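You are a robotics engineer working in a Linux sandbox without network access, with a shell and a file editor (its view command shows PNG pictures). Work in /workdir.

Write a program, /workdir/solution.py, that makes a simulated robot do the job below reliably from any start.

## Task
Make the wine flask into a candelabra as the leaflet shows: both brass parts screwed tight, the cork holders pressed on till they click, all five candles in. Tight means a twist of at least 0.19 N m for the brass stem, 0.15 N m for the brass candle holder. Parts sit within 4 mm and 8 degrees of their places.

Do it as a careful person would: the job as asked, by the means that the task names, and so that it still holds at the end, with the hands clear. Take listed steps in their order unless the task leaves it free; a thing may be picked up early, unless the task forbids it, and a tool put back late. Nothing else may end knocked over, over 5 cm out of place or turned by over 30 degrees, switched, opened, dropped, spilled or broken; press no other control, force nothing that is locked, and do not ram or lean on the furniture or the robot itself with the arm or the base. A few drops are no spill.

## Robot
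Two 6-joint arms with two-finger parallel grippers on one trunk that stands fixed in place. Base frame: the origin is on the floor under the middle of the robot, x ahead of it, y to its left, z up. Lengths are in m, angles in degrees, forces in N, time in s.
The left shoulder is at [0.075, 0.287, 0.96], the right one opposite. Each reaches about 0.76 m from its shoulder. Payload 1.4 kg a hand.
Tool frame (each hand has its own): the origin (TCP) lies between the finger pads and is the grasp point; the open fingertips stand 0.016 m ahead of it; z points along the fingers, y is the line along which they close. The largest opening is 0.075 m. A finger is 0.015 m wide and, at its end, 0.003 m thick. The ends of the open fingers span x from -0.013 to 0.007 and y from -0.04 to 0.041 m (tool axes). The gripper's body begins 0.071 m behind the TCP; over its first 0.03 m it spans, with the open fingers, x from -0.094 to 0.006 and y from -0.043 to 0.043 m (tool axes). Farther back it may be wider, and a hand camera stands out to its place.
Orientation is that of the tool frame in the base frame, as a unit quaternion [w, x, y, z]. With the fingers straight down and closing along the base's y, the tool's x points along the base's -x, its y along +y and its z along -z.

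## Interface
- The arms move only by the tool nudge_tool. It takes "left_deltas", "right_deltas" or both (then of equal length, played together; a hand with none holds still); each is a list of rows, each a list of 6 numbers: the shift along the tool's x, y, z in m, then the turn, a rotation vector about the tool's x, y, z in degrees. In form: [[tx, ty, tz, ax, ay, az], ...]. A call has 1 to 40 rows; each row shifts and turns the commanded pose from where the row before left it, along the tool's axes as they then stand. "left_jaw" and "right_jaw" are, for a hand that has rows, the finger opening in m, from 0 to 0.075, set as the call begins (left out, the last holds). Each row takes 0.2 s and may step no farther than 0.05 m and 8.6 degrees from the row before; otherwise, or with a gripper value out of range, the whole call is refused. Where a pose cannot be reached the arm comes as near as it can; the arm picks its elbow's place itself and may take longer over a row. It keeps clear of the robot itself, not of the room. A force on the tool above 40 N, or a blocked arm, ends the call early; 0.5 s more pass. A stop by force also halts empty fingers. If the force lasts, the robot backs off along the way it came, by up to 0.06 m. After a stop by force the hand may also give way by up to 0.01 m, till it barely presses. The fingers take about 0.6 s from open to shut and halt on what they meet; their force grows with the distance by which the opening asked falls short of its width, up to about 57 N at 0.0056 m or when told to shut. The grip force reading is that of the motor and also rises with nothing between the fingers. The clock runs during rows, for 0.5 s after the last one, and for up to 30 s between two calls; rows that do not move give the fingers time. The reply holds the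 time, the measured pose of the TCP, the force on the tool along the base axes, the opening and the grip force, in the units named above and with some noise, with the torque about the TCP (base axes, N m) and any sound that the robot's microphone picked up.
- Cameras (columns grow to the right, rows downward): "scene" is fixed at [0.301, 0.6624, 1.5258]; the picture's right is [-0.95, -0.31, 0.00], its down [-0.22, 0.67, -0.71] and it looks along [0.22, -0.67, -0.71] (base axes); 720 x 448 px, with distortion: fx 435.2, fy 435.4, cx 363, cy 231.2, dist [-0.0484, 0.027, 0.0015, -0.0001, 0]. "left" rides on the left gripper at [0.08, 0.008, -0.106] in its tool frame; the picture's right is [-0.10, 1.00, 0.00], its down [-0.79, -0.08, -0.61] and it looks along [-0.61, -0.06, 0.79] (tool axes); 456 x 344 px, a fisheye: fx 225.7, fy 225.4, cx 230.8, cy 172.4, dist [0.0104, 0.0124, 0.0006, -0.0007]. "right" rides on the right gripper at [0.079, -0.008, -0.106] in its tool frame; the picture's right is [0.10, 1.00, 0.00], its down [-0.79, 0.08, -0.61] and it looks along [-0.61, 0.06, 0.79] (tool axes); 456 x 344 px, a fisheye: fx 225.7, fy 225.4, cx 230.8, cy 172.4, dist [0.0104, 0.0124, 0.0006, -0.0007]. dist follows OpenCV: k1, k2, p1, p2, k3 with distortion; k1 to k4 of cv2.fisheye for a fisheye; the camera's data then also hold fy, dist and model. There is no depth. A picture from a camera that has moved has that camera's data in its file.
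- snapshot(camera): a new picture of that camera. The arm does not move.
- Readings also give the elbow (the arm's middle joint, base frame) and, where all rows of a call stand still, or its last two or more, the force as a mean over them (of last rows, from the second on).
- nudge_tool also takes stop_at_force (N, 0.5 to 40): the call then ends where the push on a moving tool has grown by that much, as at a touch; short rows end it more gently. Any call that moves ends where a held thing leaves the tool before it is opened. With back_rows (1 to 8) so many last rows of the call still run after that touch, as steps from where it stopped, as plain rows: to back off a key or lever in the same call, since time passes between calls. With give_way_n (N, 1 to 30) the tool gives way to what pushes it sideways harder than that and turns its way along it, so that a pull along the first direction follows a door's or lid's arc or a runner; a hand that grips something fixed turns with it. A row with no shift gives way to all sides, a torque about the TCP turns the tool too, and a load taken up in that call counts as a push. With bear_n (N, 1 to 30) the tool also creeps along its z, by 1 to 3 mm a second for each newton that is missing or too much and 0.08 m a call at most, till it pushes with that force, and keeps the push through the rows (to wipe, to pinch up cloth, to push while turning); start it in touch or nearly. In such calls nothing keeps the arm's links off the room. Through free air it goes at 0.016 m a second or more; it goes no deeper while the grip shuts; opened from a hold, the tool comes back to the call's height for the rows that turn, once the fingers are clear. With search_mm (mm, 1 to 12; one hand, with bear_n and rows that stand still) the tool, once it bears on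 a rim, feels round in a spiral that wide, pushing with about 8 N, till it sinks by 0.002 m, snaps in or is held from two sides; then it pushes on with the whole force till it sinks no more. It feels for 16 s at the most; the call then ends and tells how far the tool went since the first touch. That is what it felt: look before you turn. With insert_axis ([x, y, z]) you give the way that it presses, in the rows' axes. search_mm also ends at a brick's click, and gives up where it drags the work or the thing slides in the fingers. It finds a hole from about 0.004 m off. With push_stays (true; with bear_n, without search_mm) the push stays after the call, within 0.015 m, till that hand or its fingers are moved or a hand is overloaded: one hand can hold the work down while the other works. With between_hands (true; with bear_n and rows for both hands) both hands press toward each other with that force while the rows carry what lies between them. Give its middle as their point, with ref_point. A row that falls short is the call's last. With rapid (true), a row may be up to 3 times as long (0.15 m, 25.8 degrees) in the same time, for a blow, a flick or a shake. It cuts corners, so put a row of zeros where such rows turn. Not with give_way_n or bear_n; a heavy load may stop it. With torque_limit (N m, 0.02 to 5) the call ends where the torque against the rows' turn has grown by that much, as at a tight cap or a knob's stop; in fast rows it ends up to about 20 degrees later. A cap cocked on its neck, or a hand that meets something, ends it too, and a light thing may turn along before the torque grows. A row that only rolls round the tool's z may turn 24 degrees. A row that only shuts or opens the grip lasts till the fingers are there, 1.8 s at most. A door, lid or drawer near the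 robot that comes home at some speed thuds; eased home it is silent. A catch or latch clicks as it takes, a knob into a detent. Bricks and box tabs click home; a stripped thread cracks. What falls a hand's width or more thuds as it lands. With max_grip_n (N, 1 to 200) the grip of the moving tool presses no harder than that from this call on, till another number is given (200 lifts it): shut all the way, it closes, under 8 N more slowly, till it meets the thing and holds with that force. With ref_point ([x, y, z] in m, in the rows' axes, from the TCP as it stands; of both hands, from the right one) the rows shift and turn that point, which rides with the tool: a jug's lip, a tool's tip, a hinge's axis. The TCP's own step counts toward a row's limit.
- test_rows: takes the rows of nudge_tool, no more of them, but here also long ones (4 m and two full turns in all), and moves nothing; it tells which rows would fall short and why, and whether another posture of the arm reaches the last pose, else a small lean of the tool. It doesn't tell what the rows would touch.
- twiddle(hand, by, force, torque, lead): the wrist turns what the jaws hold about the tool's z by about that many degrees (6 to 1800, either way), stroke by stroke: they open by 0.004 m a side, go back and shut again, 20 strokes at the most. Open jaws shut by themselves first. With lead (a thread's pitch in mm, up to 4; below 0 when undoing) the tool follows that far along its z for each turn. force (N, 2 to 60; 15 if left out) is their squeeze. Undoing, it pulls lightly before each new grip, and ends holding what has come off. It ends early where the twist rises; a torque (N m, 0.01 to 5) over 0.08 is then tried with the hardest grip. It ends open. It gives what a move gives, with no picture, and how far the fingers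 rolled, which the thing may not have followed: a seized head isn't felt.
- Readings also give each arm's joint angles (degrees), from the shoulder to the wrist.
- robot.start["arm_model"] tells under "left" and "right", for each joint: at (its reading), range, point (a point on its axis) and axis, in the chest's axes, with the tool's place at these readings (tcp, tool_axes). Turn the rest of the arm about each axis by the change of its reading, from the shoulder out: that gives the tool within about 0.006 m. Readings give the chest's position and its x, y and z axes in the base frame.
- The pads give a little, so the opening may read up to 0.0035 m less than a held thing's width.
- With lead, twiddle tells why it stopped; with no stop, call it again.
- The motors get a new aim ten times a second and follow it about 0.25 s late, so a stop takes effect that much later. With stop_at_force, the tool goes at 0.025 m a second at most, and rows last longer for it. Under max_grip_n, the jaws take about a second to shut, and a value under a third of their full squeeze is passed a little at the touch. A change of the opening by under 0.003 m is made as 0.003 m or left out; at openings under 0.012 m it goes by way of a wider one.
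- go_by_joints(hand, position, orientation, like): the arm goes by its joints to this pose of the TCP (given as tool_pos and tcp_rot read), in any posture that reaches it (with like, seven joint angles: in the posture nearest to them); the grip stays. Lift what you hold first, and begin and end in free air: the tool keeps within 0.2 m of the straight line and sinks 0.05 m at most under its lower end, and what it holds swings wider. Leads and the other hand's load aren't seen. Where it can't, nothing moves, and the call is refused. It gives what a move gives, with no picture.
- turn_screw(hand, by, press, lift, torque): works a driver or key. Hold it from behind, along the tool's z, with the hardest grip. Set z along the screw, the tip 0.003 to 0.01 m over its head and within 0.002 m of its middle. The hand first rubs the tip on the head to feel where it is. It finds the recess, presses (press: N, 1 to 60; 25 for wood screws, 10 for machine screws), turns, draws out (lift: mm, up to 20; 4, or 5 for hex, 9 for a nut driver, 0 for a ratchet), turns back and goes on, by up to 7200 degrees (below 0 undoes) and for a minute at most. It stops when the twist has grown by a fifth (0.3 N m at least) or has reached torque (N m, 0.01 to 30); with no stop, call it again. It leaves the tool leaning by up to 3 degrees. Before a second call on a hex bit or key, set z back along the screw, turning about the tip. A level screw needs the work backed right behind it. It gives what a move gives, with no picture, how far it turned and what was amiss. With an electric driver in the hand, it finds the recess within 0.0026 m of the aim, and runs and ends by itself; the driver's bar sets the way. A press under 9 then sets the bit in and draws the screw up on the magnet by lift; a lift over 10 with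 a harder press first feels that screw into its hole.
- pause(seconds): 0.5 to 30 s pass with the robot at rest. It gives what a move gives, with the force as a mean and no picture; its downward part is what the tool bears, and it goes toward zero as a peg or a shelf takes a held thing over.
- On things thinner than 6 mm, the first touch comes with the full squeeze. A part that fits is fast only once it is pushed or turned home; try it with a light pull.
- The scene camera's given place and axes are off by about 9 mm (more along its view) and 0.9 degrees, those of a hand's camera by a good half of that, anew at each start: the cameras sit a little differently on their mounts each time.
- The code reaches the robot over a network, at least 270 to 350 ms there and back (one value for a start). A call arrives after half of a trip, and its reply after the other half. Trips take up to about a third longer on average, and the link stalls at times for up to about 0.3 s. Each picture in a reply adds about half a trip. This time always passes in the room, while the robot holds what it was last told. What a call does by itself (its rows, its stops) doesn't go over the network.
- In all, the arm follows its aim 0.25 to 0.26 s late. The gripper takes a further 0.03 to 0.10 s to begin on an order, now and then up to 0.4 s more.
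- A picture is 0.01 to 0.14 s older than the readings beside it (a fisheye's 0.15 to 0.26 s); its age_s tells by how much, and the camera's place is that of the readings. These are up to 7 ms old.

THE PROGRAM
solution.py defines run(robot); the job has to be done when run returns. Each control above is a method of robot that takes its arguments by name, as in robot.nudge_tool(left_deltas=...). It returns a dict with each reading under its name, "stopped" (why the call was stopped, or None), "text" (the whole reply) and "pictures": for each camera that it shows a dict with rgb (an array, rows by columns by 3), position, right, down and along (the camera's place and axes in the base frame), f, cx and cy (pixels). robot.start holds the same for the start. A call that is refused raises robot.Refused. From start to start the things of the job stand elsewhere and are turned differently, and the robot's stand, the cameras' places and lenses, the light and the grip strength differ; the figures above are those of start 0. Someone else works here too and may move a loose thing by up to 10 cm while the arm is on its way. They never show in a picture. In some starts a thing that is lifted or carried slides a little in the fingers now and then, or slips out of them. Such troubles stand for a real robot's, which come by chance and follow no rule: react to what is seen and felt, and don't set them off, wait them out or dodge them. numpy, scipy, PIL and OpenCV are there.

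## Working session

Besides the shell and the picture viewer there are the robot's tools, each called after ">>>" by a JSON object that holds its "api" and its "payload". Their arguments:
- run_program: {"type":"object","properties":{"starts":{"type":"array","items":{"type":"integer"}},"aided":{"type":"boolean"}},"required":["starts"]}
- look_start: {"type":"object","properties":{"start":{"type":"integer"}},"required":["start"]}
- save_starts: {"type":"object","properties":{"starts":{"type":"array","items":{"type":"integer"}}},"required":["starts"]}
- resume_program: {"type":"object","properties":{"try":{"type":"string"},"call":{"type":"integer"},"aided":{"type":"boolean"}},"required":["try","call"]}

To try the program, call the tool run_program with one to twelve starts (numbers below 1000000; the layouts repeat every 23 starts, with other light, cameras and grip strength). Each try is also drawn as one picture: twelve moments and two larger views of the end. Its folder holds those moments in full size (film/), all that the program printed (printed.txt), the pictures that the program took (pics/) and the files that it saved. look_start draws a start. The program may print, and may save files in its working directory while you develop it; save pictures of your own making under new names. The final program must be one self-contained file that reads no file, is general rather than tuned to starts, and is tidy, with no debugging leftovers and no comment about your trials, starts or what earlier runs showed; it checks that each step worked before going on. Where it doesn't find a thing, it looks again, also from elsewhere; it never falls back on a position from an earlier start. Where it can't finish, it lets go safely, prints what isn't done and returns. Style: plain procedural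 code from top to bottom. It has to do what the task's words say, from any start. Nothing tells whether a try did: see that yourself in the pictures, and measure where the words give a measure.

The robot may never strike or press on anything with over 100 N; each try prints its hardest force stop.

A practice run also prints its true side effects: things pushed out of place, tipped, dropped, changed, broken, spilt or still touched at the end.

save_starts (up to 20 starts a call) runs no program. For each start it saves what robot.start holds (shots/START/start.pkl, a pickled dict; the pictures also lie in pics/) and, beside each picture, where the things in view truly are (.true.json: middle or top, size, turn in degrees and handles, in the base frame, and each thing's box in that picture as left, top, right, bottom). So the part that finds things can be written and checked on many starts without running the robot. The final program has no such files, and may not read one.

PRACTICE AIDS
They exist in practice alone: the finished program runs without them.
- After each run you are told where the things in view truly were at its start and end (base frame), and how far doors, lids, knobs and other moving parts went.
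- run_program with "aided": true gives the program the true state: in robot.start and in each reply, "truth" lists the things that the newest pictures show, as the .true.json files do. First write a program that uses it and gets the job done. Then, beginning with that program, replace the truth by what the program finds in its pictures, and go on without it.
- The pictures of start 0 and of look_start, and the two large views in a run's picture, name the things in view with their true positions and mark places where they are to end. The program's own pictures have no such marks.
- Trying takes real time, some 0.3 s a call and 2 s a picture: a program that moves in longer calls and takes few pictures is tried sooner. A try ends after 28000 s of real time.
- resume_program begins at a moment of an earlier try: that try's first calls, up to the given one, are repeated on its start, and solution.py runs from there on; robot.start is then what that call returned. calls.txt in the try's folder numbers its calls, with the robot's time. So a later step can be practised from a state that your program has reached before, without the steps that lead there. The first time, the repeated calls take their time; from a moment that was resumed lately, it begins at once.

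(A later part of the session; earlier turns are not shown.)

```bash
cd /workdir && cat tools/geo.py tools/sheet.py tools/vis0.py tools/ba.py tools/an3.py exp/e4.py
```

```text
import numpy as np, cv2, pickle
from scipy.spatial.transform import Rotation as Rot
def load(s): return pickle.load(open(f'/workdir/shots/{s}/start.pkl','rb'))
def camR(p): return np.array([p['right'],p['down'],p['along']]).T
def rays(p,uv):
    uv=np.asarray(uv,float).reshape(-1,1,2)
    K=np.array([[p['f'],0,p['cx']],[0,p['fy'],p['cy']],[0,0,1]])
    if p['model']=='fisheye': n=cv2.fisheye.undistortPoints(uv,K,np.array(p['dist']))
    else: n=cv2.undistortPoints(uv,K,np.array(p['dist']))
    n=np.c_[n.reshape(-1,2),np.ones(len(n))]
    return n@camR(p).T
def onz(p,uv,z):
    r=rays(p,uv); o=np.array(p['position'])
    return o+r*((z-o[2])/r[:,2:3])
def tri(obs):
    A=np.zeros((3,3));b=np.zeros(3)
    for p,uv in obs:
        r=rays(p,[uv])[0]; r/=np.linalg.norm(r); M=np.eye(3)-np.outer(r,r); A+=M; b+=M@np.array(p['position'])
    return np.linalg.solve(A,b)
import sys,glob,pickle,numpy as np,cv2
def lastrun(): return sorted(glob.glob('/workdir/runs/*'))[-1]
def rundir(a):
    a=str(a);n,_,st=a.partition('_')
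    n=lastrun().split('/')[-1][:3] if n in('-','') else n
    return sorted(glob.glob(f'/workdir/runs/{int(n):03d}_start{st or "*"}')+glob.glob(f'/workdir/runs/{int(n):03d}_start{st}_*'))[0]
def pics(d):
    L=pickle.load(open(d+'/log.pkl','rb'))
    return [(t,c,p) for t,_,r in L[1:] for c,p in r.get('pictures',{}).items()]
def sheet(ims,cols,out='/workdir/v/a.png'):
    H=max(i.shape[0] for i in ims);W=max(i.shape[1] for i in ims)
    A=np.zeros((H*((len(ims)+cols-1)//cols),W*cols,3),np.uint8)
    for k,i in enumerate(ims): A[k//cols*H:k//cols*H+i.shape[0],k%cols*W:k%cols*W+i.shape[1]]=i
    cv2.imwrite(out,A[:,:,::-1])
if __name__=='__main__':
    P=pics(rundir(sys.argv[1]));sel=eval(sys.argv[2]) if sys.argv[2]!='all' else range(len(P));sc=float(sys.argv[3]);cols=int(sys.argv[4])
    crop=eval(sys.argv[5]) if len(sys.argv)>5 else None
    ims=[]
    for k in sel:
        t,c,p=P[k];im=np.array(p['rgb'])
        if crop: im=im[crop[1]:crop[3],crop[0]:crop[2]]
        elif c=='scene' and any(P[j][1]!='scene' for j in sel): im=cv2.resize(im,(456,284),interpolation=cv2.INTER_AREA)
        im=cv2.resize(im,None,fx=sc,fy=sc,interpolation=cv2.INTER_CUBIC if sc>1 else cv2.INTER_AREA)
        cv2.putText(im,f'{k} {c} {t[5:]}',(3,12),0,0.45,(255,255,0),1);ims.append(im)
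    sheet(ims,cols);print(len(P))
import numpy as np, cv2, pickle, sys
from kk import *
from geo import camR
from sheet import *
from scipy.optimize import least_squares
from scipy.ndimage import map_coordinates
def proj(p,o,R,X):
    v=(np.asarray(X)-o)@R
    r=np.hypot(v[...,0],v[...,1])+1e-12
    k=p['dist']
    if p['model']=='fisheye':
        t=np.arctan2(r,v[...,2]);s=t*(1+k[0]*t**2+k[1]*t**4+k[2]*t**6+k[3]*t**8)/r
        x,y=v[...,0]*s,v[...,1]*s
    else:
        a,b=v[...,0]/v[...,2],v[...,1]/v[...,2];r2=a*a+b*b;s=1+k[0]*r2+k[1]*r2**2+k[4]*r2**3
        x=a*s+2*k[2]*a*b+k[3]*(r2+2*a*a);y=b*s+k[2]*(r2+2*b*b)+2*k[3]*a*b
    return np.stack([p['cx']+p['f']*x,p['cy']+p['fy']*y],-1)
def shots(d):
    L=pickle.load(open(d+'/log.pkl','rb'));out=[];last=L[0][2];prev=last
    for t,c,r in L[1:]:
        if 'left_tool_pos' in r: prev=last;last=r
        for cam,p in r.get('pictures',{}).items(): out.append(dict(tag=t[5:],cam=cam,pic=p,r=last,prev=prev,cmd=c,truth=r.get('truth')))
    return out
from vis0 import *
import json
D=dict(dish_r=22,dish_h=8.8,dish_ri=20.5,dish_f=2,dish_hole=3.4,pan_r=29,pan_h=10,pan_ri=27.5,pan_f=2.5,pan_hub=9,pan_hh=10,pan_hole=3.4,
 bead_r=13,bead_h=24,bead_e=9.5,bead_c=6,bead_hole=3.4,hold_r=14,hold_h=28,hold_b=7.2,cork_r=12,cork_h=28,cork_b=7.2,
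 arm_l=100,arm_w=9,arm_h=14,arm_n=9.5,arm_hole=3.4,peg_x=86,peg_r=3,peg_h=26,can_r=6.5,can_h=72,can_t=79)
def profile(k,D):
    g=lambda s:D[s]
    if k=='dish': return [(g('dish_hole'),0),(g('dish_r'),0),(g('dish_r'),g('dish_h')),(g('dish_ri'),g('dish_h')),(g('dish_ri'),g('dish_f')),(g('dish_hole'),g('dish_f'))]
    if k=='pan': return [(g('pan_hole'),0),(g('pan_r'),0),(g('pan_r'),g('pan_h')),(g('pan_ri'),g('pan_h')),(g('pan_ri'),g('pan_f')),(g('pan_hub'),g('pan_f')),(g('pan_hub'),g('pan_hh')),(g('pan_hole'),g('pan_hh'))]
    if k=='bead': return [(g('bead_hole'),0),(g('bead_e'),0),(g('bead_r'),g('bead_c')),(g('bead_r'),g('bead_h')-g('bead_c')),(g('bead_e'),g('bead_h')),(g('bead_hole'),g('bead_h'))]
    if k in('hold','cork'): return [(g(k+'_b'),0),(g(k+'_r'),0),(g(k+'_r'),g(k+'_h')),(g(k+'_b'),g(k+'_h'))]
    if k=='can': return [(0,20),(g('can_r'),20),(g('can_r'),g('can_h')),(1,g('can_t')),(0,g('can_t'))]
    if k=='peg': return [(0,g('arm_h')),(g('peg_r'),g('arm_h')),(g('peg_r'),g('peg_h')),(0,g('peg_h'))]
def lathe(P,e):
    X=[];T=[];a=np.arange(40)*np.pi/20;c,s=np.cos(a),np.sin(a)
    for r,z in P:
        if r<2: continue
        st=1 if r>11 else 2 if r>5 else 4
        X.append(np.c_[r*c,r*s,z+0*a][::st]);T.append(np.c_[-s,c,0*a][::st])
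    d=np.hypot(*e[:2]);b=np.arctan2(e[1],e[0])
    for (r0,z0),(r1,z1) in zip(P,P[1:]):
        if z1>z0+3:
            m=(r1-r0)/(z1-z0);w=np.arccos(np.clip((r0+m*(e[2]-z0))/d,-1,1))
            for sg in(-1,1):
                u=np.array([np.cos(b+sg*w),np.sin(b+sg*w)]);A=np.r_[r0*u,z0];B=np.r_[r1*u,z1]
                t=np.linspace(.15,.85,8 if z1-z0>16 else 3)[:,None];X.append(A+t*(B-A));T.append(0*t+(B-A)/np.linalg.norm(B-A))
    return np.vstack(X),np.vstack(T)
def model(k,D,e):
    if k not in('dark','pale'): return lathe(profile(k,D),e)
    X=[];T=[];l,w,h,n=D['arm_l'],D['arm_w'],D['arm_h'],D['arm_n']
    def seg(A,B,m):
        A=np.array(A,float);B=np.array(B,float);t=np.linspace(.1,.9,m)[:,None];X.append(A+t*(B-A));T.append(0*t+(B-A)/np.linalg.norm(B-A))
    for sx in(-1,1):
        for z in(0,h):
            for sy in(-1,1): seg((sx*n,sy*w,z),(sx*l,sy*w,z),12)
            seg((sx*l,-w,z),(sx*l,w,z),4);seg((sx*n,-w,z),(sx*n,w,z),4)
        o=np.array([sx*D['peg_x'],0,0]);x,t=lathe(profile('peg',D),e-o);X.append(x+o);T.append(t)
    x,t=lathe([(D['arm_hole'],h if k=='pale' else h/2)],e);X.append(x);T.append(t)
    return np.vstack(X),np.vstack(T)
def inside(k,D,Q):
    if k in('dark','pale'):
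        h=D['arm_h'];b=(abs(Q[...,0])<D['arm_l'])&(abs(Q[...,1])<D['arm_w'])&(Q[...,2]>0)&(Q[...,2]<h)
        return b&~((abs(Q[...,0])<D['arm_n'])&((Q[...,2]>h/2)==(k=='dark')))
    M=np.zeros((1000,400),np.uint8);cv2.fillPoly(M,[(np.array(profile(k,D))*10+[0,5]).round().astype(np.int32)],1)
    return M[np.clip(Q[...,2]*10+5.5,0,999).astype(int),np.clip(np.hypot(Q[...,0],Q[...,1])*10+.5,0,399).astype(int)]>0
def edges(img,u,n,w):
    s=np.arange(-w-1,w+1.01,0.5);t=np.c_[-n[:,1],n[:,0]];pr=0
    for k in(-.7,0,.7):
        g=(u[:,None]+s[None,:,None]*n[:,None]+k*t[:,None]).astype(np.float32)
        pr=pr+cv2.remap(img,g[...,0],g[...,1],cv2.INTER_CUBIC)/3
    G=np.linalg.norm(pr[:,2:]-pr[:,:-2],axis=2);s=s[1:-1]
    pk=(G[:,1:-1]>=G[:,2:])&(G[:,1:-1]>G[:,:-2])
    sc=pk*np.minimum(G[:,1:-1],25)*np.exp(-(s[1:-1]/w)**2*1.5);j=sc.argmax(1)+1;i=np.arange(len(u))
    a,b,c=G[i,j-1],G[i,j],G[i,j+1];off=s[j]+0.25*(a-c)/np.minimum(a-2*b+c,-1e-6)*(sc.max(1)>0)
    return off,np.clip((b-5)/20,0,1)*(sc.max(1)>0)
KIND={'copper drip pan':'pan','wooden bead':'bead','dark arm':'dark','pale arm':'pale','tin drip dish':'dish','brass candle holder':'hold','red candle':'can','cork candle holder':'cork'}
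def objects(start):
    T=json.load(open(f'/workdir/shots/{start}/pics/000_scene.true.json'))['things']
    return [dict(k=KIND[t['name']],x=np.array([t['centre'][0]*1e3,t['centre'][1]*1e3,t['yaw']]),z=t['foot_top_z'][0]*1e3,c=np.array(t['centre'])) for t in T if t['name'] in KIND]
def solve(run,start,D,freeD=True,extra=[],init=None):
    Sx=[s for s in shots(rundir(run)) if s['cam']!='scene' and s['r'][s['cam']+'_opening']>0.07];O=objects(start)+extra;D=dict(D);D0=dict(D)
    for o in O:o['x0']=o['x'].copy()
    FM={}
    for h in('left','right'):
        st=np.array([s['pic']['rgb'].mean(2) for s in Sx if s['cam']==h and s['tag']=='cal'])
        if len(st): m=np.percentile(st,60,axis=0);FM[h]=cv2.dilate((m<0.55*np.median(m[:100,150:300])).astype(np.uint8),np.ones((9,9)))>0
    for s in Sx:
        p=s['pic'];s['img']=cv2.GaussianBlur(p['rgb'].astype(np.float32),(0,0),0.6);s['o']=p['position']*1e3;s['R']=Rot.from_matrix(camR(p)).as_matrix()
        im=cv2.GaussianBlur(p['rgb'].astype(np.float32),(0,0),1)+4;g=np.log(im[...,1]/im[...,0]);g0=np.percentile(g[~FM[s['cam']]],90)
        m=((g<0.55*g0)&~FM[s['cam']]).astype(np.uint8);n,lab,st,cen=cv2.connectedComponentsWithStats(m)
        edge=cv2.dilate(FM[s['cam']].astype(np.uint8),np.ones((3,3)))>0;edge[0]=edge[:,0]=edge[:,-1]=True
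        cen=np.array([cen[i] for i in range(1,n) if st[i,4]>25 and not (edge&(lab==i)).any()]+[[-99,-99]])
        X=np.array([o['c'] for o in O if o['k']!='can'])*1e3
        u=proj(p,s['o'],s['R'],X);d=np.linalg.norm(u[:,None]-cen[None],axis=2);ok=(d.min(1)<20)&(d.argmin(0)[d.argmin(1)]==np.arange(len(X)))
        if ok.sum():
            f=lambda x:np.r_[(proj(p,s['o']+x[:3],rv(x[3:])@s['R'],X[ok])-cen[d.argmin(1)[ok]]).ravel(),x[:3]/6,x[3:]/3]
            x=least_squares(f,np.zeros(6),loss='soft_l1',f_scale=1.5).x;s['o']=s['o']+x[:3];s['R']=rv(x[3:])@s['R']
    if init:
        for s,i in zip(Sx,init): s['o'],s['R']=i
    keys=list(D);N=6*len(Sx)+3*len(O)+len(keys)
    def world(o,x,D,e):
        Q=rv([0,0,x[2]]);c=np.array([x[0],x[1],o['z']]);X,T=model(o['k'],D,(e-c)@Q);return X@Q.T+c,T@Q.T,X,(e-c)@Q
    for it,w in enumerate([4,4,3,3,2,2,1.5,1.5,1.5,1.5]):
        H=np.zeros((N,N));b=np.zeros(N);allr=[]
        for k,s in enumerate(Sx):
            p=s['pic'];s['pts']=[];s['n']=0;s['tot']=0
            for j,o in enumerate(O):
                X,T,Xl,e=world(o,o['x'],D,s['o']);u=proj(p,s['o'],s['R'],X)
                if np.linalg.norm(e)>600: continue
                dr=e-Xl;dr/=np.linalg.norm(dr,axis=1)[:,None]
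                ok=~inside(o['k'],D,Xl[:,None]+dr[:,None]*np.arange(0.7,50,0.7)[None,:,None]).any(1)&(u[:,0]>5)&(u[:,0]<450)&(u[:,1]>5)&(u[:,1]<338)
                ok[ok]=~FM[s['cam']][u[ok,1].astype(int),u[ok,0].astype(int)]
                if ok.sum()<8: continue
                X=X[ok];u=u[ok];t=proj(p,s['o'],s['R'],X+T[ok]*.1)-u;t/=np.linalg.norm(t,axis=1)[:,None];n=np.c_[-t[:,1],t[:,0]]
                off,wt=edges(s['img'],u,n,w);s['tot']+=wt.sum();wt=wt/(1+(off/(w*.25))**2)**2
                J=[];ix=[]
                dd=lambda v:((v-u)*n).sum(1)/.01
                for a in range(3): J.append(dd(proj(p,s['o']+np.eye(3)[a]*.01,s['R'],X)));ix.append(6*k+a)
                for a in range(3): J.append(dd(proj(p,s['o'],rv(np.eye(3)[a]*.01)@s['R'],X)));ix.append(6*k+3+a)
                for a in range(3 if o['k'] in('dark','pale') else 2): J.append(dd(proj(p,s['o'],s['R'],world(o,o['x']+np.eye(3)[a]*.01,D,s['o'])[0][ok])));ix.append(6*len(Sx)+3*j+a)
                if freeD and it>3 and np.linalg.norm(e)<230:
                    for a,key in enumerate(keys):
                        if key.startswith(o['k']) or (o['k'] in('dark','pale') and key[:3] in('arm','peg')):
                            J.append(dd(proj(p,s['o'],s['R'],world(o,o['x'],{**D,key:D[key]+.01},s['o'])[0][ok])));ix.append(N-len(keys)+a)
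                J=np.array(J).T;W=wt/0.5**2;H[np.ix_(ix,ix)]+=J.T@(J*W[:,None]);b[ix]+=J.T@(W*off);allr.append(np.c_[off,wt]);s['pts'].append(u);s['n']+=wt.sum()
        pri=np.r_[np.tile([10,10,10,3,3,3.],len(Sx)),np.concatenate([[o.get('sd',.3)]*3 for o in O]),[0.05 if k in('dish_r','pan_r','hold_r','arm_l','hold_h','bead_h','cork_h') else 1 for k in keys]]
        dv=np.r_[np.zeros(6*len(Sx)),np.concatenate([o['x0']-o['x'] for o in O]),[D0[k]-D[k] for k in keys]]
        H+=np.diag(pri**-2);b+=dv*pri**-2;C=np.linalg.inv(H);x=C@b
        for k,s in enumerate(Sx): s['o']=s['o']+x[6*k:6*k+3];s['R']=rv(x[6*k+3:6*k+6])@s['R'];s['C']=C[6*k:6*k+6,6*k:6*k+6]
        for j,o in enumerate(O): o['x']=o['x']+x[6*len(Sx)+3*j:][:3]
        for a,key in enumerate(keys): D[key]+=x[N-len(keys)+a]
        r=np.vstack(allr)
    print(it,len(r),r[:,1].sum().round(),np.sqrt((r[:,0]**2*r[:,1]).sum()/r[:,1].sum()).round(3))
    return Sx,O,D
from ba import *
np.set_printoptions(precision=2,suppress=True,linewidth=220,floatmode='fixed',sign=' ')
def grav(h,q):
    def U(q):
        p,T,P=fk(h,q,True)
        return 9.8*(1.2*(P[0][2]+P[1][2])/2+0.85*(P[1][2]+P[2][2])/2+0.46*(P[3][2]*.8+.2*P[2][2])+0.35*(P[3]+T[:,2]*.035)[2]+0.55*(P[3]+T[:,2]*.085+T[:,0]*0.015)[2])
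    return np.array([-(U(q+e*.01)-U(q-e*.01))/np.radians(.02) for e in np.eye(6)])
def prep(Sx,h):
    A=[s for s in Sx if s['cam']==h];rel=[]
    for s in A:
        p=s['pic'];tp,T=pose(h,s['r']);rel.append(np.r_[(p['position']-tp)@T*1e3,vr(T.T@camR(p))])
    m=np.mean(rel,0)
    for s in A:
        p=s['pic'];T=Rot.from_matrix(camR(p)).as_matrix()@rv(m[3:6]).T;s['q']=ik(h,p['position']-T@m[:3]*1e-3,T)[0];s['g']=grav(h,s['q']);s['lag']=ik(h,*s['cmd'][h])[0]-s['q']
        s['W']=np.linalg.cholesky(np.linalg.inv(s['C']*2+np.diag([.2,.2,.2,.03,.03,.03])**2)).T;s['m']=m
    return A,m,np.std(rel,0)
def pred(x,s):
    h=s['cam'];m=s['m'];p,T=fk(h,s['q']+x[:6]+x[12:18]*s['g']+x[18:24]*np.tanh(s['lag']*5)+x[24:30]*(s['q']-[0,20,90,40,90,0])/100)
    B=rv(x[33:36]);c=np.array([60,-300*SG[h],960]);return c+B@(p*1e3+T@(m[:3]+x[6:9])-c)+x[30:33],B@T@rv(x[9:12])@rv(m[3:6])
def err(x,s):
    o,R=pred(x,s);return np.r_[o-s['o'],vr(R@s['R'].T)]
def fit(A,pr,name=None):
    A=[s for s in A if s['n']/max(s['tot'],1)>0.35 and s['n']>80 and s['tag']=='cal']
    sd=np.r_[[3]*6,[4]*3,[.5]*3,[1*pr[0]]*6,[.5*pr[1]]*6,[2*pr[2]]*6,[5*pr[3]]*3,[.5*pr[4]]*3]+1e-5
    r=least_squares(lambda x:np.r_[np.concatenate([s['W']@err(x*sd,s) for s in A]),x],np.zeros(36),loss='soft_l1',max_nfev=12);x=r.x*sd
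    if name: print(name,len(A),'cost',round(r.cost,1),'off',x[:6],'mount',x[6:12],'g',x[13:18],'\n     bl',x[18:24],*(['sc',x[24:30]] if pr[2] else []),*(['base',x[30:]] if pr[3] else []),'med',np.median(np.abs([err(x,s) for s in A]),0))
    return x
if __name__=='__main__':
    run=sys.argv[1];st=int(run.split('_')[1])
    D.update(dish_h=9,dish_ri=20.4,dish_f=2.2,pan_h=10.4,pan_hh=10.5,bead_e=10.4,peg_h=26.4,can_h=71,can_t=79)
    ex=[];init=None
    for it in range(3):
        Sx,O,D2=solve(run,st,D,init=init,freeD=it==2);X={}
        for h in SG: X[h]=fit(prep(Sx,h)[0],[1,1,0,1,0])
        init=[pred(X[s['cam']],s) for s in Sx]
    for s in Sx: del s['img']
    pickle.dump((Sx,O,D2),open(f'/workdir/v/ba{run}.pkl','wb'))
    print({k:round(float(v),2) for k,v in D2.items() if abs(v-D[k])>0.1})
    for h in SG:
        A,m,sd=prep(Sx,h);print(h,m,sd)
        for name,pr in(('g+bl',[1,1,0,0,0]),('+base',[1,1,0,1,0]),('all',[1,1,1,1,1])): fit(A,pr,name)
def run(robot):
    init(robot)
    try:
        h='left'
        jmove(h,[0.44,0.08,0.87],ori(-25,15),still=5);snap(h,'bl')
        q0=ik(h,*S['cmd'][h])[0]
        for j,seq in((0,[1.2,0.9,0.6,0.4,0.2,0,-0.3,-0.6,-1.0,-0.5,-0.2,0,0.3,0.6]),(4,[2,1.5,1.1,0.8,0.5,0,-0.5,-1,0,0.5,1.0]),(5,[2,1.5,1,0.5,0,-1,0,0.5,1]),(3,[3,2,1,0,-1,-2]),(2,[2,1,0,-1,-2]),(1,[2,1,0,-1,-2,-2.5])):
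            for v in seq:
                q=q0.copy();q[j]+=v;qpath(h,[q],still=3,quiet=True);snap(h,'bl%d'%j)
            q0=q
        rng=np.random.default_rng(1)
        for h in('left','right'):
            n=0
            while n<22:
                p=np.array([rng.uniform(0.3,0.55),rng.uniform(-0.15,0.3) if h=='left' else rng.uniform(-0.25,0.15),rng.uniform(0.83,1.0)])
                if h=='right': p[0]=rng.uniform(0.3,0.42)
                R=ori(rng.uniform(-90,90),rng.uniform(0,40),rng.uniform(-20,20))
                q,m=ik(h,p,R)
                d=R@[-0.25,0,1];c=p+R@[0.08,0,-0.106];g=c+d*(0.74-c[2])/d[2]
                if m<4 or not(0.42<g[0]<0.58 and -0.1<g[1]<0.2) or np.hypot(p[0]-0.57,p[1]+0.155)<0.19 or np.hypot(c[0]-0.57,c[1]+0.155)<0.17: continue
                jmove(h,p,R,still=5);snap(h,'cal');n+=1
            jmove(h,[0.25,-0.45*SG[h],1.0],ori(0,0))
    finally: dump()
```

View /workdir/start0/pics/000_scene.png

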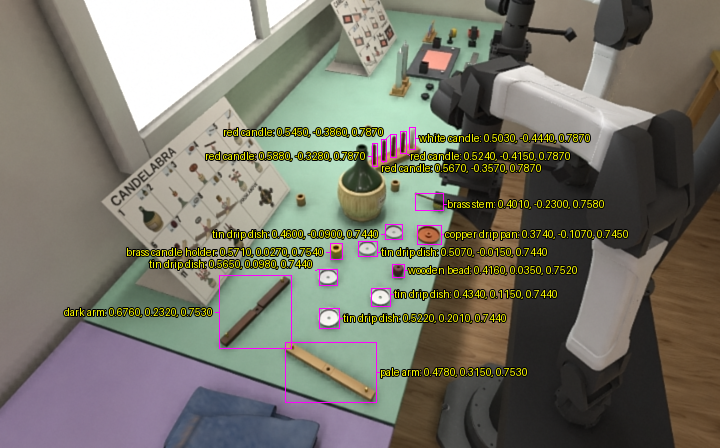

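```bash
cd /workdir && python3 tools/sheet.py 5 "range(0,16)" 1 4; cat shots/0/pics/000_scene.true.json | head -80; cat tools/tab.py
```

```text
50
{"time_s": 0.0, "things": [{"name": "copper drip pan", "centre": [0.374, -0.107, 0.745], "size": [0.058, 0.058, 0.01], "yaw": -138.0, "tilt": 0, "foot_top_z": [0.74, 0.75], "box": [417, 225, 441, 244]}, {"name": "wooden bead", "centre": [0.416, 0.035, 0.752], "size": [0.026, 0.026, 0.024], "yaw": 34.0, "tilt": 0, "foot_top_z": [0.74, 0.764], "box": [392, 264, 404, 277]}, {"name": "dark arm", "centre": [0.676, 0.232, 0.753], "size": [0.2, 0.018, 0.026], "yaw": 75.0, "tilt": 0, "foot_top_z": [0.74, 0.766], "box": [219, 275, 291, 348]}, {"name": "pale arm", "centre": [0.478, 0.315, 0.753], "size": [0.2, 0.018, 0.026], "yaw": -13.0, "tilt": 0, "foot_top_z": [0.74, 0.766], "box": [285, 342, 376, 402]}, {"name": "tin drip dish", "centre": [0.434, 0.115, 0.744], "size": [0.044, 0.044, 0.009], "yaw": -112.0, "tilt": 0, "foot_top_z": [0.74, 0.749], "box": [371, 288, 390, 306]}, {"name": "red candle", "centre": [0.588, -0.328, 0.787], "size": [0.013, 0.013, 0.085], "yaw": -126.0, "tilt": 0, "foot_top_z": [0.745, 0.83], "box": [372, 143, 377, 166]}, {"name": "tin drip dish", "centre": [0.565, 0.098, 0.744], "size": [0.044, 0.044, 0.009], "yaw": -101.0, "tilt": 0, "foot_top_z": [0.74, 0.749], "box": [319, 269, 337, 285]}, {"name": "red candle", "centre": [0.567, -0.357, 0.787], "size": [0.013, 0.013, 0.085], "yaw": -126.0, "tilt": 0, "foot_top_z": [0.745, 0.83], "box": [381, 139, 386, 161]}, {"name": "tin drip dish", "centre": [0.507, -0.015, 0.744], "size": [0.044, 0.044, 0.009], "yaw": 17.0, "tilt": 0, "foot_top_z": [0.74, 0.749], "box": [358, 241, 377, 256]}, {"name": "red candle", "centre": [0.545, -0.386, 0.787], "size": [0.013, 0.013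, 0.085], "yaw": -126.0, "tilt": 0, "foot_top_z": [0.745, 0.83], "box": [390, 134, 396, 157]}, {"name": "tin drip dish", "centre": [0.522, 0.201, 0.744], "size": [0.044, 0.044, 0.009], "yaw": 104.0, "tilt": 0, "foot_top_z": [0.74, 0.749], "box": [319, 308, 339, 328]}, {"name": "red candle", "centre": [0.524, -0.415, 0.787], "size": [0.013, 0.013, 0.085], "yaw": -126.0, "tilt": 0, "foot_top_z": [0.745, 0.83], "box": [400, 131, 406, 153]}, {"name": "tin drip dish", "centre": [0.46, -0.09, 0.744], "size": [0.044, 0.044, 0.009], "yaw": 11.0, "tilt": 0, "foot_top_z": [0.74, 0.749], "box": [385, 224, 402, 239]}, {"name": "white candle", "centre": [0.503, -0.444, 0.787], "size": [0.013, 0.013, 0.085], "yaw": -126.0, "tilt": 0, "foot_top_z": [0.745, 0.83], "box": [409, 127, 415, 149]}, {"name": "brass stem", "centre": [0.401, -0.23, 0.758], "size": [0.036, 0.036, 0.082], "yaw": -12.0, "tilt": 90, "foot_top_z": [0.74, 0.776], "box": [415, 193, 443, 210]}, {"name": "brass candle holder", "centre": [0.571, 0.027, 0.754], "size": [0.028, 0.028, 0.028], "yaw": -132.0, "tilt": 0, "foot_top_z": [0.74, 0.768], "box": [330, 243, 342, 259]}]}import json,pickle,glob,numpy as np
for s in list(range(25))+[46]:
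    th={}
    for f in glob.glob(f'shots/{s}/pics/*.true.json'):
        j=json.load(open(f))
        for k in j:
            if k not in('time_s','things'): print('KEY',k,j[k])
        for t in j['things']:
            th[(t['name'],tuple(t['centre']))]=t
    d=pickle.load(open(f'shots/{s}/start.pkl','rb'))
    z=min(t['foot_top_z'][0] for t in th.values())
    print(s,'z',z,'chest',d['chest position'][2],'L',np.round(d['left_tool_pos'],2),'R',np.round(d['right_tool_pos'],2),'cam',d['pictures']['scene']['position'].round(2))
    print('    ',' '.join(f"{''.join(w[0] for w in k[0].split())}({k[1][0]*100:.0f},{k[1][1]*100:.0f}"+(f",{t['yaw']:.0f}" if 'arm' in k[0] or 'stem' in k[0] else '')+")" for k,t in sorted(th.items()) if k[0]!='red candle'))
```

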